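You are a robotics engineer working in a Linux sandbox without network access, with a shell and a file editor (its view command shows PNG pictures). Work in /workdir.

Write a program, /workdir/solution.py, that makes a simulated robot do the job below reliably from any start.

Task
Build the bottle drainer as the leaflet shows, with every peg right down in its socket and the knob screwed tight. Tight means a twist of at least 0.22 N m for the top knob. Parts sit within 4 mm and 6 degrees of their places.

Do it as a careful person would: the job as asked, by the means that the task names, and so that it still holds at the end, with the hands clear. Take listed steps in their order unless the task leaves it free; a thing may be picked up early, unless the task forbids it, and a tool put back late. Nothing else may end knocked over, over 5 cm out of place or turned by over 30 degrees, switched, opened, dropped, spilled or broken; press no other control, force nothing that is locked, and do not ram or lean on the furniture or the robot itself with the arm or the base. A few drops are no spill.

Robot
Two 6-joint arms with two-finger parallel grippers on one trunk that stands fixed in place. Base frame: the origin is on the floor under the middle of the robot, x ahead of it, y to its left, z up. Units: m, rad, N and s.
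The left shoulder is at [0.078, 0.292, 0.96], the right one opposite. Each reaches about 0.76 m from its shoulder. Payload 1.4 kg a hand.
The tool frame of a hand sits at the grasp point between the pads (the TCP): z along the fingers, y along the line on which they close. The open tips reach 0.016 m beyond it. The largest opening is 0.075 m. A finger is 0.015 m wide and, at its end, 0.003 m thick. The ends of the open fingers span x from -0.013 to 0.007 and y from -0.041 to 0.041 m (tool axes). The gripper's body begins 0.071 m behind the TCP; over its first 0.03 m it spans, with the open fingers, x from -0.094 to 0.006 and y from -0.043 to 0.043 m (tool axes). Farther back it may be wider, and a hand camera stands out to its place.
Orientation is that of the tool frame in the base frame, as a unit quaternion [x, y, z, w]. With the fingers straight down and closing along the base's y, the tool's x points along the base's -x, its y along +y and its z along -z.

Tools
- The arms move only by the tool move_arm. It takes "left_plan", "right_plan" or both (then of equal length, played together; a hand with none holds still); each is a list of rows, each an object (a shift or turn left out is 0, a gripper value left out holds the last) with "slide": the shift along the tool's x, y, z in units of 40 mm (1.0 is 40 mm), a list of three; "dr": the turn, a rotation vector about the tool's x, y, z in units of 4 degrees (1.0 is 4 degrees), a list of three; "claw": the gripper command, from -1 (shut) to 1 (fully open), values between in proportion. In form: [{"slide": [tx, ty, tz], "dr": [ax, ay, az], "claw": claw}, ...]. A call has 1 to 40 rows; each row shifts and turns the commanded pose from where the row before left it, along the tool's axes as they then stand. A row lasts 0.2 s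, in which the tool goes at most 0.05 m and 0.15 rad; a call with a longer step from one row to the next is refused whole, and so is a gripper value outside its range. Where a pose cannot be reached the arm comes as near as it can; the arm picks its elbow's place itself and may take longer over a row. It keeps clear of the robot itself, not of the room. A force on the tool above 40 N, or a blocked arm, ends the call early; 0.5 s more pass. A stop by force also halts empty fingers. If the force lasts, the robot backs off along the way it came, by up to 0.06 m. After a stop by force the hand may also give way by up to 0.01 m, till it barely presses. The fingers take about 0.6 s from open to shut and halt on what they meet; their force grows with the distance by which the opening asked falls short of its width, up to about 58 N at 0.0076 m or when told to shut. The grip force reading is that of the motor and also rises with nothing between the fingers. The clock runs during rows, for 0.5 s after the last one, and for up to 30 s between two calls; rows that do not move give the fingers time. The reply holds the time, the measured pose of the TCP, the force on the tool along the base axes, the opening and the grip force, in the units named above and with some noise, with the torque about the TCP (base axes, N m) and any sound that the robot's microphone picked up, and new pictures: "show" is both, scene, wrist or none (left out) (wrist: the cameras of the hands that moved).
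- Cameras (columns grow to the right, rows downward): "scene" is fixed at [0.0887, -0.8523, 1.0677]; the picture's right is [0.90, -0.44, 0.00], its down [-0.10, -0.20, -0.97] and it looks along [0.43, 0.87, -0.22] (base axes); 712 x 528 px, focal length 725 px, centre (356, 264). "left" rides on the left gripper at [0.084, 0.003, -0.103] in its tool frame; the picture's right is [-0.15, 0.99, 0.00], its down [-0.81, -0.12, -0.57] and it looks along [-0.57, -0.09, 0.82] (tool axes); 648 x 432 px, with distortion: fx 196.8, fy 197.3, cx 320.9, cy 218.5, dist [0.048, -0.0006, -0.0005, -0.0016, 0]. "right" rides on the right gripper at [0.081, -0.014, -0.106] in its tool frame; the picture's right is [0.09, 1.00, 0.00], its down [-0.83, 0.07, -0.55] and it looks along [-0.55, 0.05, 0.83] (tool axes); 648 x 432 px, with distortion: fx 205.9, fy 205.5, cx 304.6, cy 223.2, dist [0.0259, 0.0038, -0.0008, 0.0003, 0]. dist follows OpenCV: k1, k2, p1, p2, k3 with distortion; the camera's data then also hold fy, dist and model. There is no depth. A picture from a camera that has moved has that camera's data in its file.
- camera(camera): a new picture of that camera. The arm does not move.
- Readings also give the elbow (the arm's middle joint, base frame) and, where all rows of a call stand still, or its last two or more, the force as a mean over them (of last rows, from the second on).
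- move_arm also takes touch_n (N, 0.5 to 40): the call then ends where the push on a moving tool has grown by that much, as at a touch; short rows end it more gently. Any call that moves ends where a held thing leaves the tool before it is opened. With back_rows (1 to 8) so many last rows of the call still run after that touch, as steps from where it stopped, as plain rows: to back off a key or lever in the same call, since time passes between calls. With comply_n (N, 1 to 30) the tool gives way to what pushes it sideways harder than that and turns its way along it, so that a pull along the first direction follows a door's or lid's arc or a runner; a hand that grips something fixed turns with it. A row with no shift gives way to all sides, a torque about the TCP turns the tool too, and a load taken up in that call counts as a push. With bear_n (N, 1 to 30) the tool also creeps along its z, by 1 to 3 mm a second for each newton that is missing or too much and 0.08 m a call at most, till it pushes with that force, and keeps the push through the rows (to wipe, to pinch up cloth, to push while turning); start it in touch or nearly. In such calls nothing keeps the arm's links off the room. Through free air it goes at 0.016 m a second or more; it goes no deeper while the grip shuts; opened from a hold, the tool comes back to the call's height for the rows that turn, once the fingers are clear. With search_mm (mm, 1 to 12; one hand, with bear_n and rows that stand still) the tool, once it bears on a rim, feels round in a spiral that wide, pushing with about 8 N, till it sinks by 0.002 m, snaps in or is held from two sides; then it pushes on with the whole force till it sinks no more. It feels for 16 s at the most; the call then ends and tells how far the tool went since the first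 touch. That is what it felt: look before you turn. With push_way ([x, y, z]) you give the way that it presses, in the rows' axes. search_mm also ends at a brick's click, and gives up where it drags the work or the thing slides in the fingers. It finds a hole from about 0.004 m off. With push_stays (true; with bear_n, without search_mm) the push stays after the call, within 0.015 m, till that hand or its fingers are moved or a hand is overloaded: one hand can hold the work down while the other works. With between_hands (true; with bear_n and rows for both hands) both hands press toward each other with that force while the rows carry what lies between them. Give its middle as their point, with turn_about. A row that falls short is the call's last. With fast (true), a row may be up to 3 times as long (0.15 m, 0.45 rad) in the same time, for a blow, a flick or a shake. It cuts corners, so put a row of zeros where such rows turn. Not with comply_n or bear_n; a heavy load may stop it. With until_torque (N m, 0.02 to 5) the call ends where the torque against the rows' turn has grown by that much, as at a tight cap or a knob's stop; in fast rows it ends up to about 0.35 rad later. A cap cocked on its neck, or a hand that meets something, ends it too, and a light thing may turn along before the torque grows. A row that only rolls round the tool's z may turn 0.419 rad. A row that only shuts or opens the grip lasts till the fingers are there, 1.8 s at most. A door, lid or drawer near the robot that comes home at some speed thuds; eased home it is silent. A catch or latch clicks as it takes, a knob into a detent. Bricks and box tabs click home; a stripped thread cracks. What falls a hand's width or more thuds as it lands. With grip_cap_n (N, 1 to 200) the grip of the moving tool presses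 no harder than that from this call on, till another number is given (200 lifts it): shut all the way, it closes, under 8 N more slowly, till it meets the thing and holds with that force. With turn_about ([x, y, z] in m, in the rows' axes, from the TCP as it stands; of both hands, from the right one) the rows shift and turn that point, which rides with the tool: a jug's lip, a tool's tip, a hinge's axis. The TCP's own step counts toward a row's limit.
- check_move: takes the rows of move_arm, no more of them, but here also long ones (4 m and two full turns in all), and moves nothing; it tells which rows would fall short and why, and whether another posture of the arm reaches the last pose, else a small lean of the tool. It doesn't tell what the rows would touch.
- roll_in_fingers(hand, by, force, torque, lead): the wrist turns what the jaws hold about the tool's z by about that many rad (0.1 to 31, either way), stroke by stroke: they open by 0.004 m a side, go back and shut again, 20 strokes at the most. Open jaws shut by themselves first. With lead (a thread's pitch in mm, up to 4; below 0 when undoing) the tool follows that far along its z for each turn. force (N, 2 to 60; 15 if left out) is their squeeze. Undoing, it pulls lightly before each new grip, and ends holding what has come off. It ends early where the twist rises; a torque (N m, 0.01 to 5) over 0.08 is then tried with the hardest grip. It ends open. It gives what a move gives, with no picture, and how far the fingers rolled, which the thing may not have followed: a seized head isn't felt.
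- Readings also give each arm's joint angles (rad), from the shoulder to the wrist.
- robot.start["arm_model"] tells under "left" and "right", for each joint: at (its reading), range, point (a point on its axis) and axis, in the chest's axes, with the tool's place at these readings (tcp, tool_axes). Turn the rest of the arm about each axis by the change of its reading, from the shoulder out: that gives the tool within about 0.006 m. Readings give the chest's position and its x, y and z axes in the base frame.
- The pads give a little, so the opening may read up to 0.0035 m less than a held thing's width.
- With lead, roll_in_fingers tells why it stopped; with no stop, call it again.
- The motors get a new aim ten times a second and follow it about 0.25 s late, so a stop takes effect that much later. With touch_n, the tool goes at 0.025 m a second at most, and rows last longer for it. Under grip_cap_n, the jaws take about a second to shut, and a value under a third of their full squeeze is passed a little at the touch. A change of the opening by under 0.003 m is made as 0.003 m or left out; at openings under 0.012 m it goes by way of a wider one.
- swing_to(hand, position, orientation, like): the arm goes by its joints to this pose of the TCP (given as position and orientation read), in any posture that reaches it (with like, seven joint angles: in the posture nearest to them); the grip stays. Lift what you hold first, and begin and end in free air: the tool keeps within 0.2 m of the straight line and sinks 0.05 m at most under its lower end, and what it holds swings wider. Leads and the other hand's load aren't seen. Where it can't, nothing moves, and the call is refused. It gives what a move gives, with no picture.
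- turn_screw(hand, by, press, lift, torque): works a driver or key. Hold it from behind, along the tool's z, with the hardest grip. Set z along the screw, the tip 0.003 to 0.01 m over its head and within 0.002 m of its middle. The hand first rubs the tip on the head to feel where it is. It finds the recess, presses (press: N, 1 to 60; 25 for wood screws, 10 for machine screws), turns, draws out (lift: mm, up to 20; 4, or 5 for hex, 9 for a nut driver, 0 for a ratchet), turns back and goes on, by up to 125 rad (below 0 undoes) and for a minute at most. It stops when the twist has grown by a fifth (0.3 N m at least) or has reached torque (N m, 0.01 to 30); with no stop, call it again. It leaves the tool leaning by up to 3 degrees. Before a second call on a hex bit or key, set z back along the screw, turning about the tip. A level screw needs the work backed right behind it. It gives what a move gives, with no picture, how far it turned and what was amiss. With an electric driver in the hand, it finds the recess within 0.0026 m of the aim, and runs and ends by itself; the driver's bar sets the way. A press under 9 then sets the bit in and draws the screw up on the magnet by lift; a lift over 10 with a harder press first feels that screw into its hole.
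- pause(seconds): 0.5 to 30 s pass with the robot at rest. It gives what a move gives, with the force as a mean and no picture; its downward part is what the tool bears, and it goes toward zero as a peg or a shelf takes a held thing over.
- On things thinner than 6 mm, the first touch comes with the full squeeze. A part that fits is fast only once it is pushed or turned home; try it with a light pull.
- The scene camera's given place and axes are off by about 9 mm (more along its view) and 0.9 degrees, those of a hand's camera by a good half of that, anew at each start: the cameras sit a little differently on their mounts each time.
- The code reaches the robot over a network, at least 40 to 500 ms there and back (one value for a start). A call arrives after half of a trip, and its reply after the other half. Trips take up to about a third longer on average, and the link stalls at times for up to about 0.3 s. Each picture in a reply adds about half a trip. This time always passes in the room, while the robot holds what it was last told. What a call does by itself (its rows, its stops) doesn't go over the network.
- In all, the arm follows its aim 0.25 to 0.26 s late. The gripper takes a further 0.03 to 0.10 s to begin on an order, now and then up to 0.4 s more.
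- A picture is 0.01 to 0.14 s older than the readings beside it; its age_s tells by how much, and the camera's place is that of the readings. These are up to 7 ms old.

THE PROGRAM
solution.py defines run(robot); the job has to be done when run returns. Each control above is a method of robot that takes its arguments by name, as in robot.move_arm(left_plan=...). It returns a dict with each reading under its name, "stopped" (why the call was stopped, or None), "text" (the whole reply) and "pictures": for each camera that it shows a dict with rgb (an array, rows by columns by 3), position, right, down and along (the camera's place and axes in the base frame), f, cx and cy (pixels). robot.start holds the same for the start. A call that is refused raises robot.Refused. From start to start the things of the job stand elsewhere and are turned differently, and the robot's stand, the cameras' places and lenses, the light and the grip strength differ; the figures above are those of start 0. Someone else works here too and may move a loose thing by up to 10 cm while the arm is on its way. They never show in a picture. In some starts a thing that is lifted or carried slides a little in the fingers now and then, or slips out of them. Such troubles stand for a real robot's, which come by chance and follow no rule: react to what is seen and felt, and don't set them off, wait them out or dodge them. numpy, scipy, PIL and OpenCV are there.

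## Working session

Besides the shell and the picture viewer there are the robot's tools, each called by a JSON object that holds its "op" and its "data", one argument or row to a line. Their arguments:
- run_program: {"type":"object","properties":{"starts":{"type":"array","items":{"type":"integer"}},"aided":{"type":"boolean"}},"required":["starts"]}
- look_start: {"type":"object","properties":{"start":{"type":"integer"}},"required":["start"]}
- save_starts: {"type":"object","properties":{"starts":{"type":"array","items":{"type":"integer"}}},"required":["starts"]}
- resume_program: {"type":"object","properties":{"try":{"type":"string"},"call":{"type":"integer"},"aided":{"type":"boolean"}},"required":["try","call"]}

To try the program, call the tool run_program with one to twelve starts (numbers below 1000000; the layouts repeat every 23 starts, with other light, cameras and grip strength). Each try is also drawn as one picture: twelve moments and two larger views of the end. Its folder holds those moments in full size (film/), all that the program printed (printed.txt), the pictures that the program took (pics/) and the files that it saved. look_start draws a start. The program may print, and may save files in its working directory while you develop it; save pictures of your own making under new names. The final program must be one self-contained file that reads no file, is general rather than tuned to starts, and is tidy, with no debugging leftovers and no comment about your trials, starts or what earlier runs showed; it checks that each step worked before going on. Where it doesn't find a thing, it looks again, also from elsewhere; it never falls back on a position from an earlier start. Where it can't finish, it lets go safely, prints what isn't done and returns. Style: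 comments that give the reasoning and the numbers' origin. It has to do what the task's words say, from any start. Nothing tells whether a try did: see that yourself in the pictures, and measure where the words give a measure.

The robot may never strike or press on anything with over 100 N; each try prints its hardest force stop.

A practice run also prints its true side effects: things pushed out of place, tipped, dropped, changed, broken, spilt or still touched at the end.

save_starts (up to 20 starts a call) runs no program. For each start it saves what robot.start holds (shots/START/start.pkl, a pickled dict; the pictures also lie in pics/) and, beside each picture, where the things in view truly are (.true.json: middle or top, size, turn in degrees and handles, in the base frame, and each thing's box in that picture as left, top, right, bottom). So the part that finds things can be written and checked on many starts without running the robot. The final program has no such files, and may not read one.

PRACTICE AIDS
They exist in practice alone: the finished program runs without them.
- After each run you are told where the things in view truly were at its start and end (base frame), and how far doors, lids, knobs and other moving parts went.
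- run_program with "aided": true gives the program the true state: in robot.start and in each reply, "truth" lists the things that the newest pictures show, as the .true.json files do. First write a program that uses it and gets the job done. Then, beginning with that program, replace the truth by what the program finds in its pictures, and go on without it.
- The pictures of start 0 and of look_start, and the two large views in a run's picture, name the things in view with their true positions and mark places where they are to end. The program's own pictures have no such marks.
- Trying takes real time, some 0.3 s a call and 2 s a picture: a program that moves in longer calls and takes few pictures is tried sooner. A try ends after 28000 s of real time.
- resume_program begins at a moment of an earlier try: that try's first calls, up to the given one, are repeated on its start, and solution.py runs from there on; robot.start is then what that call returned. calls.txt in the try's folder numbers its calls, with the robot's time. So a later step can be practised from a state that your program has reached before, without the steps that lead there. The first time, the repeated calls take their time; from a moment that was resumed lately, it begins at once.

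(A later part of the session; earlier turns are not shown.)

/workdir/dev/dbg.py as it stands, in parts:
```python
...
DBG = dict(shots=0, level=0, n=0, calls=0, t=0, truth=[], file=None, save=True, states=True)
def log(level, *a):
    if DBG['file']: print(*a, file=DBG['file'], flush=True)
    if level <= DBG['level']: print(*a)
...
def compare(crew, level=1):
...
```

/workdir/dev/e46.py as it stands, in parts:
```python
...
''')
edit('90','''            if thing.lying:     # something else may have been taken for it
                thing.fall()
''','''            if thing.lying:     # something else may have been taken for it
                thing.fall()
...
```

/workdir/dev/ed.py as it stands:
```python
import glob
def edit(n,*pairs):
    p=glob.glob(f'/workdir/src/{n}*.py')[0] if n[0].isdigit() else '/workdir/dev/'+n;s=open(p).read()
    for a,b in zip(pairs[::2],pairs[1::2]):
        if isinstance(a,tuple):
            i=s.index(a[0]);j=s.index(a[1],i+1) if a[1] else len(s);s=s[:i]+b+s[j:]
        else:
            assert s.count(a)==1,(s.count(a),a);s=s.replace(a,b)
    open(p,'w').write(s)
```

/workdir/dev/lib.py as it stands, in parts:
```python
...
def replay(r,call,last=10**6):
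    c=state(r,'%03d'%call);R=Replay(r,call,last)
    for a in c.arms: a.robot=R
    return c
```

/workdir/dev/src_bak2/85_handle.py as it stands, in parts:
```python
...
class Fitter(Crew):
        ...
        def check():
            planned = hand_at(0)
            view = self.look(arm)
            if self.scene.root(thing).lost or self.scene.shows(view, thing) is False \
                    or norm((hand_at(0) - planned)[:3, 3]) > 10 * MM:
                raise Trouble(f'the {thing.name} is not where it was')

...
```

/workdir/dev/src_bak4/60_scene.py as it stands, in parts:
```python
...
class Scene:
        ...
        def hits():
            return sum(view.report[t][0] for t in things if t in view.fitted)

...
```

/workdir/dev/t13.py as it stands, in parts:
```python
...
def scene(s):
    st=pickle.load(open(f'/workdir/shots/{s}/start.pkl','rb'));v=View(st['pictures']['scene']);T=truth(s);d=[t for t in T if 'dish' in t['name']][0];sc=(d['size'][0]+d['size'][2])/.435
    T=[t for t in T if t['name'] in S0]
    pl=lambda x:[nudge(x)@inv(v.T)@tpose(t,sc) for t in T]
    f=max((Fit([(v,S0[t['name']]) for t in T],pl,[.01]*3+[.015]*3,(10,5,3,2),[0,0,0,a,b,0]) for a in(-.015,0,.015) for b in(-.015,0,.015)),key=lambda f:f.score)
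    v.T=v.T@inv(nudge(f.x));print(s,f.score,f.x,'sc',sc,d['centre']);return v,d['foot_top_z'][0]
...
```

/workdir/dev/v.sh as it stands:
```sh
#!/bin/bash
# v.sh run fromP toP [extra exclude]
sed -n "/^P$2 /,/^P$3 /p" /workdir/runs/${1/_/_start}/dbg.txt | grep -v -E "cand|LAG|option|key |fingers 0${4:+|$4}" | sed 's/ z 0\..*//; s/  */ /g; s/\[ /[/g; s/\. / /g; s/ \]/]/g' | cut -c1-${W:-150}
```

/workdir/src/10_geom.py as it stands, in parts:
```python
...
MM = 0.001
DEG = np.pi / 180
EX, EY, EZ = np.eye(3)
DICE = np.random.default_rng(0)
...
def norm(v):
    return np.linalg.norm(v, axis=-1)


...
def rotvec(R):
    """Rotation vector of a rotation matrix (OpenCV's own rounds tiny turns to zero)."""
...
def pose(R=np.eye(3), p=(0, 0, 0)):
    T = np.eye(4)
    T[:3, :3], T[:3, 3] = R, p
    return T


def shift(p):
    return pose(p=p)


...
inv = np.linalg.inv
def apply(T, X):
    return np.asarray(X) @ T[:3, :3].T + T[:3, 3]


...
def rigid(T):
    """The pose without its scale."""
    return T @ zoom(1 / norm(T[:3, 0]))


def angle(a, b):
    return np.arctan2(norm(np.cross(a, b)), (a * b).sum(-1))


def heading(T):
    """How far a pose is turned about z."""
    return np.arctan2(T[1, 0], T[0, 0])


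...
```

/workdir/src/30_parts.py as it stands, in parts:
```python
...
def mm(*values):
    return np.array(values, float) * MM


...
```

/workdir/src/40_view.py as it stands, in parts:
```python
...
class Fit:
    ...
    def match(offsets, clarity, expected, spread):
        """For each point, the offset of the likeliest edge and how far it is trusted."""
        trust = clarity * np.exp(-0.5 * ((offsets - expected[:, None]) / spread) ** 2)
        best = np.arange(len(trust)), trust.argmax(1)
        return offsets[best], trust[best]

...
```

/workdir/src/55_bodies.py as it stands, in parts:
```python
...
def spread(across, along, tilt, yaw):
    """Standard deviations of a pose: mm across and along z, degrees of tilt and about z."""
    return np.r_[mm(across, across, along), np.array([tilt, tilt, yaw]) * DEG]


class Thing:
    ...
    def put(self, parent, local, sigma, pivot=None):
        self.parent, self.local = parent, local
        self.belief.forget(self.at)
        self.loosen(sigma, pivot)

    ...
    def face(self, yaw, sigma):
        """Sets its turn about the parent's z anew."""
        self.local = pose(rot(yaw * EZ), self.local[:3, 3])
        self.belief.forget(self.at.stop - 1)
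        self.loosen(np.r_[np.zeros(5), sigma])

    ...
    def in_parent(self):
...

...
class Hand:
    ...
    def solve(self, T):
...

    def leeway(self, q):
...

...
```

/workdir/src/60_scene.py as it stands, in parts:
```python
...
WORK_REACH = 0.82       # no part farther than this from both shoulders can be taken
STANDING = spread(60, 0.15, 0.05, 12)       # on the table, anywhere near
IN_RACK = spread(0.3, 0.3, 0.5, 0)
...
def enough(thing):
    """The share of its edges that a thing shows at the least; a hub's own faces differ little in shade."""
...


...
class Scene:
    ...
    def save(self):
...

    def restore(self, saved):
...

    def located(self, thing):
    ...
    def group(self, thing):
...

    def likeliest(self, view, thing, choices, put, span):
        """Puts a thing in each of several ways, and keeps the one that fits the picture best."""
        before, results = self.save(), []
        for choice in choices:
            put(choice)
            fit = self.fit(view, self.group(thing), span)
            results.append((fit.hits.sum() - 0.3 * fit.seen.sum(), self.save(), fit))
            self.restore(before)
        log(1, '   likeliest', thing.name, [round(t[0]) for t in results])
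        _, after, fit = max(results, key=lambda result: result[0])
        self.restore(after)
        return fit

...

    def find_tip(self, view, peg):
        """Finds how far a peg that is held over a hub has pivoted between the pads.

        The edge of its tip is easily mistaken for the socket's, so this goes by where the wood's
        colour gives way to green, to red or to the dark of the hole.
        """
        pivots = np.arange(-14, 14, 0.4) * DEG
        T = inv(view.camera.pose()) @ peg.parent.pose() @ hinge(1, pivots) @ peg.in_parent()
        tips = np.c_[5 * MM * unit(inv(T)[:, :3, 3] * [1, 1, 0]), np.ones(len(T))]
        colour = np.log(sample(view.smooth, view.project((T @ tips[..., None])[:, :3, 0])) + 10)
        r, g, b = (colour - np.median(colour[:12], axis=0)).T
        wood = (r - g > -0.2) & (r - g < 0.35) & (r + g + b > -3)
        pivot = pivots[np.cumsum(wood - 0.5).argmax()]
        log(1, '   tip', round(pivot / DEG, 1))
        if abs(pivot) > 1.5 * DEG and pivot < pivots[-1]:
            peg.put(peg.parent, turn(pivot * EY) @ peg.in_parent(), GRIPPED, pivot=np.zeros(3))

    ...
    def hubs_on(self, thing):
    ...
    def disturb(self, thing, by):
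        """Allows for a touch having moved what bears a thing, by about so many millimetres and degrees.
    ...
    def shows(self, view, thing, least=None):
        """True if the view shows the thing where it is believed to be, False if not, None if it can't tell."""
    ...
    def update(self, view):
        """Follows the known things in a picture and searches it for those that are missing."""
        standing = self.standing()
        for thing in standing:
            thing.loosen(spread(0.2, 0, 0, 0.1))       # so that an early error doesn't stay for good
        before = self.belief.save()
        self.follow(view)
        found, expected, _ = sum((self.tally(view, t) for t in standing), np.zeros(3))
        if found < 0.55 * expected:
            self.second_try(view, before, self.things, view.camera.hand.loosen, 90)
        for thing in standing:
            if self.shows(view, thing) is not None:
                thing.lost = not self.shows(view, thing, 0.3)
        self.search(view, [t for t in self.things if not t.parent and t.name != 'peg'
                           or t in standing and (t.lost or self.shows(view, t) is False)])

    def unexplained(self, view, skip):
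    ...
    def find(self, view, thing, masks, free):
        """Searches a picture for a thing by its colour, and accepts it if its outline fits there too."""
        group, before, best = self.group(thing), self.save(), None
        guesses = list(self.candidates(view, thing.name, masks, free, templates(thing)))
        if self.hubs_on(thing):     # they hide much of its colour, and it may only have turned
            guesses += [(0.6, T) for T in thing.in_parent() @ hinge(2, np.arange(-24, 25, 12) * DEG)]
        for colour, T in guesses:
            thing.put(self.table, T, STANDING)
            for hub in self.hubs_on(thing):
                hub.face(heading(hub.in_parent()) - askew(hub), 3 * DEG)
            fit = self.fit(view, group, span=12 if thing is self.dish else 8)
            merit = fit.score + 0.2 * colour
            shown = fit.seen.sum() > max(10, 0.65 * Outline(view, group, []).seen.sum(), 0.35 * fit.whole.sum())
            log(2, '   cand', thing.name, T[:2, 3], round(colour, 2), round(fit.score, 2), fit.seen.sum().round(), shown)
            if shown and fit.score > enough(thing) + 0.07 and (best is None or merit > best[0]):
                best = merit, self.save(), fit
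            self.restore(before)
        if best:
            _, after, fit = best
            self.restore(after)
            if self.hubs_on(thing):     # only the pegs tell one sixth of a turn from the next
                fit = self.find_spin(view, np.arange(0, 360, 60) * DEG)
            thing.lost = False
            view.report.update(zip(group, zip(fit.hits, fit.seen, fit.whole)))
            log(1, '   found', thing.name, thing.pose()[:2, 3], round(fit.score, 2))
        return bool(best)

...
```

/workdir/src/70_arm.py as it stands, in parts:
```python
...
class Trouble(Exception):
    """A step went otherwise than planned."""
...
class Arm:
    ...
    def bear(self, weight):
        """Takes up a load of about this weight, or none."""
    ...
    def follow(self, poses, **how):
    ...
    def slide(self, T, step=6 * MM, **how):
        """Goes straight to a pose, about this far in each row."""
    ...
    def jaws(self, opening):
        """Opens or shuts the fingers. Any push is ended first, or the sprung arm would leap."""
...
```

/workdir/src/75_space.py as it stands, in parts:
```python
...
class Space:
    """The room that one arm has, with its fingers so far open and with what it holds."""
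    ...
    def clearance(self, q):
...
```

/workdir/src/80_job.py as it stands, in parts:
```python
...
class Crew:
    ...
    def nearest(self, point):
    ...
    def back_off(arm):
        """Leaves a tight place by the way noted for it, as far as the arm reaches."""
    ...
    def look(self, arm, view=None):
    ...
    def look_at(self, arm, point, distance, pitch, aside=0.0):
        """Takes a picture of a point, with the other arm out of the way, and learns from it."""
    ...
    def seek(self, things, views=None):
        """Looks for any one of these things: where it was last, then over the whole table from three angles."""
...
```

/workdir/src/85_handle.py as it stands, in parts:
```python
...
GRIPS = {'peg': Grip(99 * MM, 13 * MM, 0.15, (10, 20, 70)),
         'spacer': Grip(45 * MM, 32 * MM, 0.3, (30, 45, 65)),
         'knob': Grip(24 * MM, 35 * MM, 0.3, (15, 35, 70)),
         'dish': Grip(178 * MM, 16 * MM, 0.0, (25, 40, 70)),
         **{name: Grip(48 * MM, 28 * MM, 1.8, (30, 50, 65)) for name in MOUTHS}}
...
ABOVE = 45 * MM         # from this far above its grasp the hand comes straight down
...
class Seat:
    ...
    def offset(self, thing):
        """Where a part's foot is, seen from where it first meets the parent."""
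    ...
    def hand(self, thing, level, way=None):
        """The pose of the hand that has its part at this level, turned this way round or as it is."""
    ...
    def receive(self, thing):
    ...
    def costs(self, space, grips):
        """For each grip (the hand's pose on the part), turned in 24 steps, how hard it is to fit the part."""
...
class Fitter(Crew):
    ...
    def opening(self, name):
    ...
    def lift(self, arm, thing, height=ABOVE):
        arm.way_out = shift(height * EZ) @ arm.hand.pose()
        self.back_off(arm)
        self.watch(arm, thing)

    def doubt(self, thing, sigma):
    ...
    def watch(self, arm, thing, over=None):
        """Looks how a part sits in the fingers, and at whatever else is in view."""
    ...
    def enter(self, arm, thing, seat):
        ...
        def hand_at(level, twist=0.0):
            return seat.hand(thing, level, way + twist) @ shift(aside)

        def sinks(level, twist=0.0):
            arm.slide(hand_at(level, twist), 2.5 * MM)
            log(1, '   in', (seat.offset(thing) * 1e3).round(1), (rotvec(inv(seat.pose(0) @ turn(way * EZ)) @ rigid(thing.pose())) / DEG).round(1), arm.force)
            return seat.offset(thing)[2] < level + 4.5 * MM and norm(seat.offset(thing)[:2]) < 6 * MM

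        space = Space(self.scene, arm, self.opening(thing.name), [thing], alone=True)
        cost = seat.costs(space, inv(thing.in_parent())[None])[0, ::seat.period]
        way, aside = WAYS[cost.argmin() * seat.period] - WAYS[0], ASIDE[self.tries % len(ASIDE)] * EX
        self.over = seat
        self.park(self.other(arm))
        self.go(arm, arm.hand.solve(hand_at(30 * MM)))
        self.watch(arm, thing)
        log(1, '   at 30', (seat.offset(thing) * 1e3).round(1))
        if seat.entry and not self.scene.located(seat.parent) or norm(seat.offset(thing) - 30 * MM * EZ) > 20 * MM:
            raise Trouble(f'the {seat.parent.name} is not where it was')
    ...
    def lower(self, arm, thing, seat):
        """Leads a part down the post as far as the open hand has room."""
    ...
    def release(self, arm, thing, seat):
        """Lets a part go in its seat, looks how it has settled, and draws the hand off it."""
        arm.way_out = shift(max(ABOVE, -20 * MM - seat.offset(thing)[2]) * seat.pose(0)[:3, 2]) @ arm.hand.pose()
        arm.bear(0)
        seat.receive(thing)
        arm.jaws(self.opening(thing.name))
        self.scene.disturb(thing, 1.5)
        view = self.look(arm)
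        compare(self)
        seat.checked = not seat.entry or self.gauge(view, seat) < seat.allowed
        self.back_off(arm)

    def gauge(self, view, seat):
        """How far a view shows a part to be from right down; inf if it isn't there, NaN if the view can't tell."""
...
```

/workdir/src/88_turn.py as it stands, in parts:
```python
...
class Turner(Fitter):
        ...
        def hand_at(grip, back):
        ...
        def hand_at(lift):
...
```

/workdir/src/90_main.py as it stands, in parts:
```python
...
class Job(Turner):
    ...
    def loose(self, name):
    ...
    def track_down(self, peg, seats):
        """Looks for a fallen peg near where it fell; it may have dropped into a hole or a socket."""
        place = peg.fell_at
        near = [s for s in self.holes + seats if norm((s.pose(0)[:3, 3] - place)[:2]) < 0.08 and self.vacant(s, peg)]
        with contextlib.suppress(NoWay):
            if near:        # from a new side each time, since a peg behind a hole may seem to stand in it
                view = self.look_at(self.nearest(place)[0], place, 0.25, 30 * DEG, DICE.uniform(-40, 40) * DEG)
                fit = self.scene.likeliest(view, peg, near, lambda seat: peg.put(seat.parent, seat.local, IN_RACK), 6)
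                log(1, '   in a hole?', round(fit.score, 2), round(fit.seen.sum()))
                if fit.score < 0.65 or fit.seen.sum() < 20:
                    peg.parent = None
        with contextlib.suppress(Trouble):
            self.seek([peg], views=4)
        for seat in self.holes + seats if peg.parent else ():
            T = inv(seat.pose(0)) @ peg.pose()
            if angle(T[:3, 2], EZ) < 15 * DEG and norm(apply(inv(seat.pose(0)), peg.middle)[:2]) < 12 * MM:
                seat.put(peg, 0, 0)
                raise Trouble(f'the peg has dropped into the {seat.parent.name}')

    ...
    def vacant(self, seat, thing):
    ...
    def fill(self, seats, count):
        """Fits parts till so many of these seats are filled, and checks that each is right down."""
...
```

```bash
cd /workdir/dev; W=190 bash v.sh 043_208 3 16 | head -120
```

```text
P3 c32 t94 right confirm<close_in<grasp [1.1 -2 -0.3] dis 0.15/5 gre 0.63/265 red 0.58/214 spa 0.49/18
 at grasp [2.6 -1.4 -0.5]
 shut 0.0319 0.029
P4 c35 t99 right watch<lift<fetch [0.4 -0.4 -0] gre 0.57/251 red 0.59/244 spa 0.66/27
 in hand [41.4 -0.4 33.7] [-0.871 0.003 -0.492] x [0.2 -0.4 -0.4 -223.1 10.1 -130.6] gap 0.0317
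 second try 1 True [169.926 0.678] [157.164 0.612]
P5 c37 t106 right watch<enter<fill [-0.3 0.4 -0.1] dis 0.66/100 gre 0.70/251 red 0.55/215 spa 0.76/54 rac 0.86/195
 in hand [41.1 -0.2 34] [-0.866 0.002 -0.5] x [-0.1 -0.2 -0.1 -241.5 0.9 -141.8] gap 0.0317
 second try 1 False [177.558 0.705] [194.207 0.759]
 at 30 [-0.1 3.5 28.2]
P6 c39 t108 right watch<enter<fill [-0.4 0.8 -0.2] dis 0.69/117 gre 0.69/251 red 0.57/215 spa 0.77/54 rac 0.85/213
 in hand [41.1 -0.1 34] [-0.866 0.002 -0.5] x [-0.1 -0.1 -0.1 -241.6 1.3 -141.4] gap 0.0317
 second try 1 False [174.421 0.694] [191.406 0.75]
 at 10 [0.6 0.8 13]
 near [0.5 0.6 8.1]
 near [-0.1 0.1 4]
 near [-0.5 0.5 2.2]
 in [-0 -0 -4.1] [-0.1 0.3 -0] [-0.2 0.2 -1.4]
 in [-0.5 0.2 -5.6] [-0.1 0.2 -0] [1.4 1.4 -2.5]
 in [-0.5 0.1 -5.7] [-0.1 0.1 -0] [1.4 1 -2.3]
 in [0.1 0.4 -7.8] [0.1 -0.2 0.3] [0.2 -0.3 -1.4]
 in [-0.5 -0.9 -31.6] [-0.2 0.4 -0.1] [-0.3 -0.4 -0.8]
 lowered [31.4 -17.8 -122.6] 179.2 [-12.3 -3.7 9.5]
 second try 19 False [303.792 0.589] [331.452 0.638]
P7 c50 t127 right release<fill<<lambda> [-0.1 0.2 -0.8] dis! 0.21/472 gre 0.14/297 red 0.47/190 spa 0.73/43 rac 0.65/280
 vs truth dis [-16.6 -17.2 0.8] 7.3; gre [-16.6 -16.2 0.2] 7.3; red [1 -1.6 0] -0.5; spa [1.4 -0.9 0.2]
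 likeliest green hub [-30, -20, -31, -39, -35, -40]
 proud 4.7 0.23 277 0.6
 likeliest green hub [-27, -18, -29, -36, -29, -40, -35, -33, -34, -30, -31, -27, -22, -20, -18, -18, -11, -7, -11, -11, -3, -3, -4, -1, 0, 0, 0, 0, 0, 0, 0, 0, 0, 0, 0]
 proud 155.3 0.0 0 4.0
 second try 19 False [392.138 0.706] [426.18 0.762]
P8 c53 t138 right look_at<settle<fill [-0.6 0.7 -0.5] dis! 0.19/706 gre 0.16/402 red 0.50/128 spa 0.67/11 rac 0.77/415
 likeliest green hub [-48, -53, -42, -53, -52, -58]
 proud 9.7 0.2 403 0.7
 likeliest green hub [-45, -48, -41, -40, -54, -54, -46, -46, -48, -55, -54, -61, -65, -65, -63, -63, -57, -51, -57, -43, -42, -37, -38, -31, -29, -32, -32, -24, -27, -22, -14, -15, -11, -7,
 proud 170.2 0.17 57 0.7
 second try 19 False [244.748 0.747] [267.379 0.808]
P9 c56 t158 left look_at<settle<fill [0.1 -0.8 -0.3] dis! 0.22/437 gre 0.14/217 rac 0.75/327
 likeliest green hub [-21, -30, -38, -36, -36, -38]
 proud -3.6 0.19 191 0.8
 likeliest green hub [-19, -29, -37, -38, -36, -45, -37, -41, -40, -41, -41, -41, -41, -39, -40, -36, -33, -31, -31, -28, -29, -23, -16, -14, -18, -16, -13, -13, -13, -10, -10, -15, -11, -12
 proud 152.1 0.17 78 0.8
 second try 19 True [428.762 0.501] [247.895 0.683]
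P10 c59 t175 right look_at<settle<fill [5 -0.7 0.2] dis 0.48/643 gre 0.43/378 red 0.31/141 rac 0.57/212
 likeliest green hub [49, 50, 49, 50, -33, -46]
 proud 7.5 0.43 383 0.5
TROUBLE fit the green hub the green hub is not in its seat P 10 c 59 settle<fill<<lambda><persist
 second try 19 False [165.939 0.618] [182.991 0.668]
 found dish [0.534 -0.067] 0.57
P11 c61 t179 right look_at<seek<fetch [-0.9 0.4 -0.4] dis 0.57/358 red 0.45/76 rac 0.68/192
P12 c63 t183 right look_at<seek<fetch [-0 -0.1 -0.2] dis 0.53/355 red 0.44/33 spa 0.54/19 rac 0.73/113
P13 c65 t186 right look_at<seek<fetch [-0.1 0.2 0.1] dis 0.55/357 red 0.50/159 spa 0.72/40 rac 0.79/319 rac 0.81/426
P14 c67 t190 right look_at<seek<fetch [0.1 -0.2 -0.2] dis 0.58/436 spa 0.66/26 rac 0.78/228
P15 c70 t202 left look_at<seek<fetch [0.1 0.1 -0.1] dis 0.69/37 red 0.50/172 spa 0.80/4 rac 0.81/411
P16 c72 t206 left look_at<seek<fetch [0.5 0.3 0.4] spa 0.91/4
```

```bash
cd /workdir/dev; W=190 bash v.sh 043_214 160 182 "near|walk|push" | head -120
```

```text
P160 c677 t1339 right watch<enter<fill [0.4 -0.5 0.3] dis 0.72/528 gre 0.81/120 red 0.69/304 spa 0.75/5 kno 0.63/55 peg 0.83/38 peg 0.89/70 peg 0.77/92 peg 0.77/29 peg 0.82/70
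 in hand [70.8 0.1 73.2] [-0.7 -0.001 -0.714] x [-0.6 0.1 0.6 -0.5 -7.8 0.5] gap 0.012
 second try 1 False [70.63 0.772] [79.873 0.83]
 at 10 [0.6 -0.7 9.5]
 in [-0.6 0.5 -0.9] [0 -0.3 0.3] [5.6 -0.6 0.7]
 in [0.6 0.1 -3.7] [0 -0.1 -0] [-0.8 0.4 0.8]
 in [-0.3 0.2 -4.8] [0 -0 0.1] [-1.8 -0.6 -0.1]
 in [0.1 1.2 -5.8] [-0 -0.4 0.1] [4.6 -2.7 2.4]
P161 c694 t1365 right release<fill<persist [0.2 -0.1 0.1] dis 0.75/892 gre 0.73/213 red 0.75/578 spa 0.78/24 kno 0.81/27 rac 0.65/5 peg 0.86/5 peg 0.85/35 peg 0.82/89 peg 0.80/90 peg 0.90/71
 vs truth dis [2.2 3.5 0.1] 2.1; gre [1.4 3.9 0.9] 0.4; red [2.2 3.2 0.5] 0.0; peg [2.5 3.6 0.7]; peg [1.8 3 0.6]; peg [1.2 3.7 1]; peg [2.6 3.9 0.8]; peg [1.7 2.8 1.1]; peg [2.4 2.6 0.1]; p
 likeliest peg [45, 37, 35, 38, 35, 35]
 proud -0.8 0.8 91 0.5
done fit peg 4 in the red hub 1368.0
 costs [np.float64(inf), np.float64(2.5)] ('left', 60)
 better place [0 0 0 0 0.23 0.31 0.39 0.35 0.3 0.17 0.11]
 swing plan knob -120 [-0.004 -0.003 0] right 2.8 0.75 58
P162 c697 t1374 right confirm<grasp<shove [-0.3 -0.4 -0.4] red 0.73/470 kno 0.60/62 peg 0.95/38 peg 0.97/9 peg 0.76/94 peg 0.84/93 peg 0.83/66
P163 c699 t1377 right confirm<close_in<grasp [0.2 -0.1 0.1] dis 0.79/837 red 0.73/532 spa 0.86/24 kno 0.87/56 rac 0.80/21 peg 0.88/79 peg 0.94/81 peg 0.79/92 peg 0.86/92 peg 0.86/78 peg 0.79
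 at grasp [-0.3 0.8 0.6]
 shut 0.0356 0.0363
 likeliest dish [421, 421, 161, -41, 33, 90, 424, 425, 135, 10]
 likeliest dish [420, 420, 216, 22, 8, 56, 425, 425, 165, 17]
P164 c713 t1411 right let_go<shove<plan [0.2 0.4 -0.3] dis 0.79/891 gre 0.81/189 red 0.76/585 spa 0.82/26 kno 0.90/56 peg 0.85/78 peg 0.92/92 peg 0.98/39 peg 0.86/85 peg 0.89/92 peg 0.96/34 
 turned 67 [0.553 -0.019]
 vs truth dis [2.7 2.9 0] 2.4; gre [2 2.8 0.8] -0.0; red [2.3 2.7 0.4] -0.7; peg [2.5 3.3 0.8]; peg [-50.9 33.6 1.2]; peg [2.4 2.4 0.8]; peg [2.8 3 0.8]; peg [1.7 3.1 0.9]; peg [2.1 3.6 0.2]
 costs [np.float64(11.6), np.float64(inf)] ('right', 70)
 better place [0 0 0.09 0.25 0.31 0.43 0.39 0.35 0.21 0.14 0.04]
 swing plan knob -120 [0.004 -0.001 0] right 3.2 0.75 53
P165 c716 t1423 right confirm<grasp<shove [-0.2 -0.1 -0.1] red 0.60/485 kno 0.51/41 rac 0.02/5 peg 0.96/23 peg 0.73/92 peg 0.23/78 peg 0.66/85 peg 0.54/27 peg 0.76/10
P166 c718 t1426 right confirm<close_in<grasp [-0.2 -0.5 -0.1] dis 0.68/845 gre 0.82/233 red 0.58/517 spa 0.80/32 kno 0.84/24 rac 0.35/6 peg 0.80/26 peg 0.55/13 peg 0.92/80 peg 0.68/92 peg 0.
 at grasp [2.1 0.7 0.1]
 shut 0.036 0.0363
 likeliest dish [350, 346, 182, -15, -9, 200, 331, 331, 115, -16]
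 likeliest dish [352, 348, 254, -15, 5, 335, 335, 335, 97, -16]
P167 c732 t1461 right let_go<shove<plan [0.2 0.5 -0.3] dis 0.71/868 gre 0.84/242 red 0.62/522 spa 0.71/31 kno 0.85/32 rac 0.93/94 peg 0.86/36 peg 0.46/12 peg 0.90/83 peg 0.82/92 peg 0.19/92 
 turned 3 [0.549 -0.019]
 vs truth dis [2.1 3.8 0.1] 1.4; gre [2.3 3.5 0.9] -0.1; red [2 3.6 0.4] -0.7; peg [2.5 3.3 1.2]; peg [30 58.2 1.1]; peg [2.2 4 0.7]; peg [3.2 4.1 1.2]; peg [2.4 4.4 0.5]; peg [2 3.2 0.1]; p
 costs [np.float64(2.3), np.float64(7.9)] ('left', 55)
 better place [0.33 0.41 0.58 0.54 0.48 0.31 0.19 0 0 0 0]
 swing plan knob -90 [0.007 -0.001 0] right 1.6 1 56
P168 c735 t1475 right confirm<grasp<shove [-0.4 -0.4 -0.4] red 0.56/624 kno 0.57/61 peg 0.43/33 peg 0.52/66 peg 0.09/92 peg 0.69/45 peg 0.78/91 peg 0.91/48
P169 c737 t1478 right confirm<close_in<grasp [0 -0 0.] dis 0.61/911 gre 0.87/220 red 0.45/568 spa 0.76/26 kno 0.88/57 rac 0.58/13 peg 0.92/83 peg 0.92/25 peg 0.61/29 peg 0.10/93 peg 0.57/17 
 at grasp [-0.8 1 -0.7]
 shut 0.036 0.0363
 likeliest dish [316, 316, 214, -11, -7, 121, 263, 253, 60, -82]
 likeliest dish [317, 314, 235, -27, 1, 149, 264, 255, 79, -42]
P170 c751 t1513 right let_go<shove<plan [0.1 0.2 -0.2] dis 0.65/906 gre 0.84/204 red 0.53/579 spa 0.87/26 kno 0.89/57 peg 0.81/74 peg 0.95/29 peg 0.80/35 peg 0.11/93 peg 0.57/22 peg 0.55/87 
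 turned 2 [0.553 -0.02]
 vs truth dis [2.6 3.8 0.1] 0.6; gre [2 4 0.9] 0.0; red [2.3 3.5 0.4] 0.3; peg [1.8 3.8 0.8]; peg [57 -23.1 1]; peg [2.5 4 0.4]; peg [1.4 3.4 1.1]; peg [2.7 4.1 0.6]; peg [2 2.9 -0]; peg [1.
 costs [np.float64(0.9), np.float64(1.0)] ('left', 30)
P171 c755 t1533 left confirm<grasp<take [-0.7 0.4 -0.3] dis 0.68/883 gre 0.69/424 red 0.61/308 spa 0.76/44 rac 0.89/212 peg 0.84/21 peg 0.87/7 peg 0.70/77 peg 0.15/45 peg 0.74/64 peg 0.90/72
P172 c757 t1536 left confirm<close_in<grasp [0.1 0.4 -0.1] dis 0.69/725 gre 0.69/375 red 0.64/184 spa 0.75/34 rac 0.87/238 peg 0.79/32 peg 0.72/51 peg 0.08/15 peg 0.84/31 peg 0.84/81 peg 0.7
 at grasp [1 -1.3 0.2]
 shut 0.012 0.0135
P173 c760 t1540 left watch<lift<fetch [-0 0.3 0.1] dis 0.67/914 gre 0.70/430 red 0.59/331 spa 0.82/47 rac 0.87/126 peg 0.91/21 peg 0.74/9 peg 0.66/75 peg 0.12/53 peg 0.75/64 peg 0.91/85 peg 
 in hand [50 -0.1 87.6] [-0.497 0 -0.868] x [-0.4 -0.1 0.3 0.2 -5.4 -0.1] gap 0.012
 second try 1 False [77.387 0.914] [87.327 0.982]
P174 c762 t1549 left watch<enter<fill [0.3 0.3 0.2] red 0.59/465 kno 0.81/33 rac 0.82/49 peg 0.76/40 peg 0.77/52 peg 0.16/87 peg 0.73/19 peg 0.79/42 peg 0.76/84 peg 0.91/9
 in hand [50 -0.1 87.6] [-0.498 0.001 -0.867] x [-0.3 -0.1 0.3 0.5 -3.5 -0.4] gap 0.012
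 second try 1 False [64.608 0.775] [72.429 0.817]
 at 30 [4.2 3.3 27.8]
 tip 0.0
P175 c764 t1551 left watch<enter<fill [0.4 -1.1 0.2] red 0.54/464 spa 0.62/6 kno 0.72/34 rac 0.84/56 peg 0.97/7 peg 0.74/50 peg 0.91/6 peg 0.72/44 peg 0.15/89 peg 0.71/18 peg 0.77/41 peg 0.7
 in hand [49.9 -0.1 87.7] [-0.498 0.001 -0.867] x [-0.4 -0.1 0.4 0.9 -3.9 -0.6] gap 0.012
 second try 1 False [62.639 0.745] [68.194 0.768]
 at 10 [4.5 3.7 9.1]
 in [1 -0 -2.9] [-0.1 -0.2 0.1] [-1.4 2 -0.3]
 in [-0.4 0.2 -3.5] [0 0.1 -0.2] [-1.1 -0.5 0.7]
 in [0.9 0.5 -4.9] [0.1 -0.2 0] [-1.8 0.6 0.1]
 in [-0.2 -0.4 -7.8] [0 0.1 0] [-1.7 0.4 0.8]
P176 c781 t1575 left release<fill<persist [0 -0.2 0] dis 0.66/769 red 0.61/542 spa 0.56/22 kno 0.81/25 rac 0.88/68 peg 0.93/18 peg 0.81/69 peg 0.90/32 peg 0.67/35 peg 0.17/92 peg 0.68/15 peg
 vs truth dis [2.6 4.2 0.2] 0.6; gre [2.1 4.1 1] -0.1; red [2.2 4 0.5] 0.6; peg [2.1 3.8 1.2]; peg [57.3 -22.7 0.9]; peg [2.7 4.1 0.7]; peg [3.3 2.2 0.4]; peg [1.7 3.4 1.3]; peg [2.8 4.1 0.5
 likeliest peg [51, 43, 41, 40, 34, 34]
 proud -1.4 0.87 89 0.6
done fit peg 5 in the red hub 1577.9
 costs [np.float64(0.5)] ('left', 35)
P177 c784 t1584 left confirm<grasp<take [-0.4 0.8 0] dis 0.69/1000 gre 0.73/498 red 0.60/356 spa 0.75/51 kno 0.90/14 rac 0.92/122 peg 0.82/17 peg 0.72/18 peg 0.73/38 peg 0.17/70 peg 0.71/57 
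P178 c786 t1587 left confirm<close_in<grasp [0.2 -1.5 0.2] dis 0.70/805 gre 0.72/429 red 0.66/219 spa 0.80/50 rac 0.83/148 peg 0.79/27 peg 0.76/31 peg 0.12/21 peg 0.83/42 peg 0.88/91 peg 0.7
 at grasp [-0.3 -1.5 0.1]
 shut 0.012 0.0135
P179 c789 t1592 left watch<lift<fetch [0.1 -0 0] dis 0.69/976 gre 0.74/491 red 0.57/339 spa 0.82/51 kno 0.89/13 rac 0.88/32 peg 0.82/17 peg 0.75/16 peg 0.74/38 peg 0.17/68 peg 0.69/58 peg 0.
 in hand [58.5 0.2 84.3] [-0.566 -0.003 -0.824] x [-0.2 0.2 0.4 -2.2 -5.4 1.5] gap 0.012
 second try 1 False [82.996 0.891] [94.433 0.954]
P180 c791 t1600 left watch<enter<fill [-0.2 0 -0.2] dis 0.68/500 red 0.64/309 kno 0.67/60 rac 0.84/139 peg 0.55/45 peg 0.85/50 peg 0.67/62 peg 0.73/50 peg 0.77/34 peg 0.81/96
 in hand [59 0.2 83.9] [-0.571 -0.003 -0.821] x [0.3 0.2 0.1 -2.4 0.5 1.2] gap 0.012
 second try 1 False [77.48 0.807] [86.591 0.87]
 at 30 [-6.5 -8.1 32.7]
 tip 0.4
P181 c793 t1603 left watch<enter<fill [0 -0.2 -0.1] dis 0.69/617 gre 0.77/138 red 0.64/376 kno 0.68/59 rac 0.84/138 peg 0.70/49 peg 0.88/68 peg 0.73/83 peg 0.74/47 peg 0.75/36 peg 0.08/18 pe
 in hand [59.2 0.3 83.8] [-0.572 -0.003 -0.82] x [0.5 0.3 0 -2.9 1.8 1.7] gap 0.012
 second try 1 False [80.361 0.837] [89.782 0.903]
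 at 10 [-2.9 -10.7 8.1]
 in [1.2 -8.8 -0.8] [-1.1 -1.2 -0.8] [-3.5 1.1 4.1]
 in [0.6 -7.4 -0.8] [-1.1 -0.8 -0.8] [-3.8 0 5.3]
 in [0.8 -7.4 -1] [-1.2 -0.7 -0.9] [-5.1 2.2 4]
 in [0.5 -6.1 -1.3] [-1.1 -0.4 -0.7] [-3.8 -1.4 6.1]
TROUBLE fit peg 6 in the red hub the peg did not go in P 181 c 802 enter<fill<persist
P182 c806 t1636 right cross_check<fill<persist [0.5 -0.1 0.2] dis 0.68/394 gre 0.71/206 red 0.55/110 spa 0.57/5 rac 0.77/80 peg 0.85/31 peg 0.10/12 peg 0.61/53 peg 0.84/57 peg 0.83/42 peg 0.
```

```bash
cd /workdir/runs; for d in 043_* 039_*; do python3 - "$d" <<'E'
import sys,re
n=0;N=0;T=[]
for l in open(sys.argv[1]+'/dbg.txt'):
    if l.startswith('P'):
        N+=1
        n+=any(float(a)<0.3 and int(b)>=30 for a,b in re.findall(r'peg ([\d.]+)/(\d+)',l))
    m=re.match(r'\s+turned (-?\d+)',l)
    if m and abs(int(m[1]))>3: T.append(int(m[1]))
print(sys.argv[1],n,N,T)
E
done; sed -n 1,60p ../src/30_parts.py
```

```text
043_start171 0 159 [7, -61, -57, 9, 4]
043_start207 0 179 [-60]
043_start208 0 384 []
043_start209 0 164 [8, 9]
043_start210 0 176 []
043_start211 1 157 [5]
043_start212 0 153 [-119, -60, 7]
043_start213 1 180 [7, 4]
043_start214 39 234 [-58, -59, 67]
043_start215 0 150 [10]
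043_start216 0 184 [-59, 4]
043_start218 0 154 [6]
039_start104 0 175 [22, 6, -32, 4]
039_start121 0 166 [-47]
039_start122 0 183 [5, 8, -77, 5]
039_start123 0 151 [4]
039_start124 0 154 [4]
039_start125 0 68 []
039_start126 0 148 [-32]
039_start127 0 165 [9, -33]
039_start128 0 168 [5, -25]
039_start129 0 147 [-129, 7, -55, 5]
039_start130 1 172 [-13, -82]
039_start47 0 151 [18, -77, -106]
# ---------------------------------------------------------------- the drainer's parts
# Sizes are those of a set at scale 1, measured in close-up pictures; all parts of a set share one
# scale, which the cameras find. Each part's origin is the middle of its foot, with z up.

STACK = 55 * MM         # height of a hub, and of the spacer
BOSS = 30 * MM          # top of the dish's boss, on which the stack rests
POST = 203 * MM         # tip of the post's threaded stud
HEX_TOP = 184 * MM      # where the post's taper ends and its full hexagon begins
RIM = 113.4 * MM        # radius of the dish's blue rim
SOCKET = 28 * MM        # depth of a hub's socket
RACK_TOP = 28 * MM
HEX = turn(30 * DEG * EZ)       # the hexagons have their flats on the x axis


def mm(*values):
    return np.array(values, float) * MM


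def mouth(azimuth):
    """Pose of a socket's mouth on its hub; the sockets lean outward by 35 degrees."""
    return turn(azimuth * EZ) @ pose(rot(35 * DEG * EY), mm(41.45, 0, 33.4))


# The green sockets stand on the hexagon's flats, the red ones on its corners.
MOUTHS = {name: [mouth((first + 60 * k) * DEG) for k in range(6)]
          for name, first in (('green hub', 0), ('red hub', 30))}
RACK_HOLES = [shift(mm(x, y, 5)) for x in (-25, 25) for y in (-45, 0, 45)]


def dish_shape(keyed):
    """Until it is known which way the post's hexagon faces, the post counts as round."""
    s = Shape()
    s.lathe(mm((0, 0), (98.1, 0), (98.1, 2)))
    s.torus(RIM, 30.9 * MM, 2.76 * MM)
    s.lathe(mm((21.4, 14.8), (21.4, 15.8), (19.8, 30), (0, 30)))
    r = 9.22 if keyed else 8.8
    s.lathe(mm((r, 32), (r, 184), (4.4, 193.6)), HEX, sides=6 if keyed else 0)
    s.lathe(mm((3.65, 194.6), (3.65, 202.7), (0, 202.7)))
    s.rod(*mm(97, 0, 14), r1=104 * MM)
    s.rod(*mm(20, 0, 30))
    s.rod(*mm(r, 0, 184), HEX, sides=6 if keyed else 12)
    s.rod(*mm(3.65, 184, 202.7))
    ring = s.ring(14)
    for a, b in zip(ring, np.roll(ring, 1, 0)):
        s.solid([r * u + z * EZ for u in (a, b) for r, z in mm((100, 14), (104, 14), (114, 28), (117, 28))])
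    return s


def hub_shape(mouths):
    s = Shape()
    s.lathe(mm((32.7, 0), (32.7, 0.4), (0, 0.4)))
    s.lathe(mm((16.15, 2), (16.15, 54.9), (9.55, 54.9), (9.55, 0)), HEX, sides=6)
    s.rod(*mm(32.7, 0, 1))
    s.rod(*mm(16.15, 0, 54.9), HEX, sides=6)
    s.beads(mm(0, 0, 10), mm(0, 0, 45), 17 * MM)
    for T in mouths:
        s.lathe(mm((10.17, -36), (10.17, 0), (7.9, 0), (6.8, -2)), T)
        s.rod(*mm(10.17, -38, 0), T)
        s.beads(*apply(T, mm((0, 0, -32), (0, 0, -5))), 12 * MM)
    return s
```

```bash
cd /workdir/dev; cp -r ../src src_bak13; cat > e48.py <<'E'
from ed import edit
edit('60',
'''STANDING = spread''','''SIXTHS = np.arange(-120, 240, 60) * DEG
STANDING = spread''',
('    def likeliest(','    def find_tip'),'''    def likeliest(self, view, thing, choices, put, span, against=0):
        """Puts a thing in each of several ways, and keeps the one that fits the picture best."""
        before, merits, results = self.save(), [], []
        for choice in choices:
            put(choice)
            fit = self.fit(view, self.group(thing), span)
            merits.append(fit.hits.sum() - 0.3 * fit.seen.sum())
            results.append((self.save(), fit))
            self.restore(before)
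        log(1, '   likeliest', thing.name, [round(t) for t in merits])
        after, fit = results[np.argmax(np.array(merits) - against)]
        self.restore(after)
        return fit

    def find_spin(self, view, spins):
        """Finds by about which of these angles the dish has turned.

        The angles compare fairly only from the right place, so a first round serves to find that.
        Only the pegs tell one sixth of a turn from the next, and it takes half a peg's edges to be believed.
        """
        dish, before, against = self.dish, self.save(), 25 * (np.abs(spins) > 35 * DEG)
        yaw, place = heading(dish.in_parent()), dish.pose()[:3, 3]
        for _ in range(2):
            self.restore(before)
            dish.local = shift((place - dish.pose()[:3, 3]) * [1, 1, 0]) @ dish.local
            fit = self.likeliest(view, dish, spins, lambda spin: dish.face(yaw + spin, 5 * DEG), 15, against)
            place = dish.pose()[:3, 3]
        return fit

    def check_spin(self, view):
        """Where a fitted peg doesn't show, tries whether one sixth of a turn has been taken for another."""
        if any(self.shows(view, peg, 0.3) is False for peg in self.pegs if peg.parent in (self.green, self.red)):
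            before, was = self.save(), self.dish.pose()
            self.find_spin(view, SIXTHS)
            if norm(rotvec(rigid(self.dish.pose() @ inv(was)))) < 30 * DEG:
                self.restore(before)
            else:
                self.follow(view)

''',
'''                thing.lost = not self.shows(view, thing, 0.3)
''','''                thing.lost = not self.shows(view, thing, 0.3)
        if self.dish in view.fitted:
            self.check_spin(view)
''',
'''            if self.hubs_on(thing):     # only the pegs tell one sixth of a turn from the next
                fit = self.find_spin(view, np.arange(0, 360, 60) * DEG)
''','''            if self.hubs_on(thing):
                fit = self.find_spin(view, SIXTHS)
''')
edit('85',
'''        space = Space(self.scene, arm, self.opening(thing.name), [thing], alone=True)
        cost = seat.costs(space, inv''','''        def check(level, over=None):
            self.watch(arm, thing, over)
            log(1, '   at', round(level / MM), (seat.offset(thing) * 1e3).round(1))
            if seat.entry and not self.scene.located(seat.parent) or norm(seat.offset(thing) - level * EZ) > 20 * MM:
                raise Trouble(f'the {seat.parent.name} is not where it was')

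        space = Space(self.scene, arm, self.opening(thing.name), [thing], alone=True)
        cost = seat.costs(space, inv''',
('''        self.watch(arm, thing)
        log(1, '   at 30\'''','''        for level in mm(7, 4.5'''),'''        check(30 * MM)
        arm.way_out = hand_at(30 * MM)
        arm.slide(hand_at(10 * MM), 4 * MM, free=True)
        check(10 * MM, seat.parent)
''',
('    def lower(','    def gauge'),'''    def lower(self, arm, thing, seat):
        """Leads a part down as far as the open hand has room, or till it binds and would drag the dish along."""
        levels = -np.linspace(min(30 * MM, seat.depth), seat.depth, 50)
        q = arm.hand.solve(np.array([seat.hand(thing, level) for level in levels]))
        space = Space(self.scene, arm, self.opening(thing.name), [thing])
        barred = (arm.hand.leeway(q) < 0.03) | ~(space.clearance(np.nan_to_num(q)) > 4 * MM)
        lowest = levels[max(0, np.argmax(np.r_[barred, True]) - 1)]
        for level in np.arange(lowest, seat.offset(thing)[2], 15 * MM)[::-1]:
            arm.slide(seat.hand(thing, level))
            log(1, '   lowered', ((seat.offset(thing) - level * EZ) * 1e3).round(1), round(level * 1e3), round(seat.depth * 1e3, 1), arm.force)
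            if norm(seat.offset(thing) - level * EZ) > 8 * MM:
                break

    def release(self, arm, thing, seat):
        """Lets a part go in its seat, looks how it has settled, and draws the hand off it."""
        *aside, level = seat.offset(thing)
        arm.way_out = shift(max(ABOVE, -20 * MM - level) * seat.pose(0)[:3, 2]) @ arm.hand.pose()
        arm.bear(0)
        seat.receive(thing)
        arm.jaws(self.opening(thing.name))
        self.scene.disturb(thing, max(1.5, np.hypot(*aside) / MM - 2))
        view = self.look(arm)
        compare(self)
        seat.checked = not seat.entry or self.gauge(view, seat) < seat.allowed
        self.back_off(arm)

''',
'''        thing, before = seat.part, self.scene.save()
        way = seat.way(thing)
''','''        if not self.scene.located(seat.parent):
            return np.nan
        thing, way, before = seat.part, seat.way(seat.part), self.scene.save()
''')
edit('90',
('    def track_down(','    def choices'),'''    def track_down(self, thing, seats):
        """Looks for a fallen part near where it fell; it may have dropped into a seat, a peg also into a rack."""
        def dropped(seat):
            thing.put(seat.parent, seat.local @ shift(seat.rest * EZ), IN_RACK + spread(0, 0, 0, 3 * (seat.period > 1)))

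        place, seats = thing.fell_at, seats + self.holes * (thing.name == 'peg')
        near = [s for s in seats if norm((s.pose(0)[:3, 3] - place)[:2]) < 0.12 and self.vacant(s, thing)]
        with contextlib.suppress(NoWay):
            if near:        # from a new side each time, since a peg behind a hole may seem to stand in it
                view = self.look_at(self.nearest(place)[0], place, 0.25, 30 * DEG, DICE.uniform(-40, 40) * DEG)
            if near and not thing.parent:
                fit = self.scene.likeliest(view, thing, near, dropped, 6)
                log(1, '   in a hole?', round(fit.score, 2), round(fit.seen.sum()))
                if fit.score < enough(thing) + 0.18 or fit.seen.sum() < 20:
                    thing.parent = None
        with contextlib.suppress(Trouble):
            self.seek([thing], views=4)
        for seat in seats if thing.parent else ():
            T = inv(seat.pose(0)) @ thing.pose()
            if angle(T[:3, 2], EZ) < 15 * DEG and norm(apply(inv(seat.pose(0)), thing.middle)[:2]) < 12 * MM:
                seat.receive(thing)
                raise Trouble(f'the {thing.name} has dropped into a seat on the {seat.parent.name}')

''',
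'''        for peg in self.scene.pegs:
            if not peg.parent and name == 'peg':
                self.track_down(peg, seats)
''','''        for thing in self.loose(name):
            if not thing.parent and thing.fell_at is not None:
                self.track_down(thing, seats)
''',
'''        point = apply(thing.pose(), GRIPS[thing.name].height * EZ)
        for aside, arm in itertools.product((0, 40, -40), self.nearest(point)):
            with contextlib.suppress(NoWay):
''','''        for aside, arm in itertools.product((0, 40, -40), self.nearest(thing.middle)):
            self.seek([self.dish])
            point = apply(thing.pose(), GRIPS[thing.name].height * EZ)
            with contextlib.suppress(NoWay):
''')
E
python e48.py && grep -n "def rotvec" -A6 ../src/10_geom.py; grep -n "def rigid" -A5 ../src/10_geom.py; ls ../runs/043_start208/*.bin | head -5;  ls ../runs/043_start214/*.bin | tail -22
```

```text
47:def rotvec(R):
48-    """Rotation vector of a rotation matrix (OpenCV's own rounds tiny turns to zero)."""
49-    v = np.array([R[2, 1] - R[1, 2], R[0, 2] - R[2, 0], R[1, 0] - R[0, 1]]) / 2
50-    sine, cosine = norm(v), (np.trace(R[:3, :3]) - 1) / 2
51-    if cosine < -0.99:
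52-        return cv2.Rodrigues(np.array(R[:3, :3]))[0].ravel()
53-    return v if sine < 1e-9 else v * np.arctan2(sine, cosine) / sine
103:def rigid(T):
104-    """The pose without its scale."""
105-    return T @ zoom(1 / norm(T[:3, 0]))
106-
107-
108-def angle(a, b):
../runs/043_start208/s_000_c0.bin
../runs/043_start208/s_004_c4.bin
../runs/043_start208/s_026_c26.bin
../runs/043_start208/s_028_c28.bin
../runs/043_start208/s_059_c59.bin
../runs/043_start214/s_283_c283.bin
../runs/043_start214/s_288_c288.bin
../runs/043_start214/s_291_c291.bin
../runs/043_start214/s_313_c313.bin
../runs/043_start214/s_337_c337.bin
../runs/043_start214/s_370_c370.bin
../runs/043_start214/s_576_c576.bin
../runs/043_start214/s_604_c604.bin
../runs/043_start214/s_635_c635.bin
../runs/043_start214/s_665_c665.bin
../runs/043_start214/s_695_c695.bin
../runs/043_start214/s_782_c782.bin
../runs/043_start214/s_802_c802.bin
../runs/043_start214/s_821_c821.bin
../runs/043_start214/s_840_c840.bin
../runs/043_start214/s_859_c859.bin
../runs/043_start214/s_882_c882.bin
../runs/043_start214/s_902_c902.bin
../runs/043_start214/s_921_c921.bin
../runs/043_start214/s_940_c940.bin
../runs/043_start214/s_959_c959.bin
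../runs/043_start214/s_982_c982.bin
```

```bash
cd /workdir/dev; python - <<'E'
from ed import edit
edit('60','''        if self.dish in view.fitted:
''','''        if self.located(self.dish):
''')
E
cat > t65.py <<'E'
from lib import *
r='043_214'
for call,last in ((695,716),(782,787)):
    c=replay(r,call,last);DBG['level']=1
    t=time.time()
    try: c.fill(c.sockets[c.scene.red],6)
    except End as e: print('END',e)
    except Trouble as e: print('TROUBLE',e)
    print(time.time()-t)
E
OMP_NUM_THREADS=1 python t65.py 2>&1 | grep -v walk | sed 's/ z 0\..*//; s/  */ /g' | cut -c1-260
```

```text
 costs [np.float64(inf), np.float64(2.5)] ('left', 60)
 better place [0. 0. 0. 0. 0.23 0.31 0.39 0.35 0.3 0.17 0.11]
 swing plan knob -120 [-0.004 -0.003 0. ] right 2.8 0.75 58
P182 c697 t0 right confirm<grasp<shove [-0.2 -0.6 -0.4] red 0.73/470 kno 0.60/62 peg 0.95/38 peg 0.97/9 peg 0.76/94 peg 0.84/93 peg 0.83/66
P183 c699 t0 right confirm<close_in<grasp [0.1 0. 0.1] dis 0.79/837 red 0.73/531 spa 0.86/24 kno 0.87/56 rac 0.80/21 peg 0.88/79 peg 0.94/81 peg 0.79/92 peg 0.86/92 peg 0.87/78 peg 0.79/11 peg 0.95/22 peg 0.91/9
 at grasp [-0.3 0.8 0.6]
 shut 0.0356 0.0363
 likeliest dish [421, 421, 156, -39, 34, 98, 421, 425, 134, 10]
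 likeliest dish [421, 420, 220, 51, 18, 54, 421, 426, 137, 1]
P184 c713 t0 right let_go<shove<plan [ 0.2 0.3 -0.3] dis 0.79/853 gre 0.81/192 red 0.77/546 spa 0.82/26 kno 0.90/57 peg 0.85/79 peg 0.72/68 peg 0.87/85 peg 0.91/92 peg 0.91/92 peg 0.96/35
 turned 4 [ 0.553 -0.019]
 vs truth dis [3.2 2.9 0.2] -0.5; gre [2.5 3. 0.9] -0.3; red [2.6 2.9 0.5] -0.4; peg [2.3 3.5 1.1]; peg [1.7 2.7 0.8]; peg [2.8 3.1 1.1]; peg [3.1 2.9 1.1]; peg [2.9 3.2 0.7]; peg [2.1 3.2 0.2]; peg [3.6 3.7 0.3]; peg [2.4 2.5 0.2]; peg [3.4 3.9 0.8]; peg [2.4
 costs [np.float64(9.0), np.float64(12.3)] ('right', 70)
 better place [0.11 0.31 0.38 0.53 0.48 0.43 0.26 0.17 0.05 0. 0. ]
 swing plan knob -120 [ 0.003 -0.001 0. ] right 2.8 0.75 56
END (716, 'camera')
9.025300741195679
 costs [np.float64(0.5)] ('left', 35)
 likeliest dish [412, 395, 390, 389, 364, 368]
 likeliest dish [413, 394, 390, 390, 364, 369]
P197 c784 t0 left confirm<grasp<take [-0.3 0.8 0.1] dis 0.69/1000 gre 0.73/498 red 0.60/356 spa 0.75/51 kno 0.90/14 rac 0.92/122 peg 0.82/17 peg 0.72/18 peg 0.73/38 peg 0.17/70 peg 0.71/57 peg 0.89/84 peg 0.82/58 peg 0.79/63
P198 c786 t0 left confirm<close_in<grasp [ 0.1 -1.5 0.1] dis 0.70/805 gre 0.72/429 red 0.66/219 spa 0.80/50 rac 0.83/148 peg 0.79/27 peg 0.76/31 peg 0.12/21 peg 0.83/42 peg 0.88/91 peg 0.79/43 peg 0.79/38
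 at grasp [-0.3 -1.5 0.1]
END (787, 'move_arm')
3.3434247970581055
```

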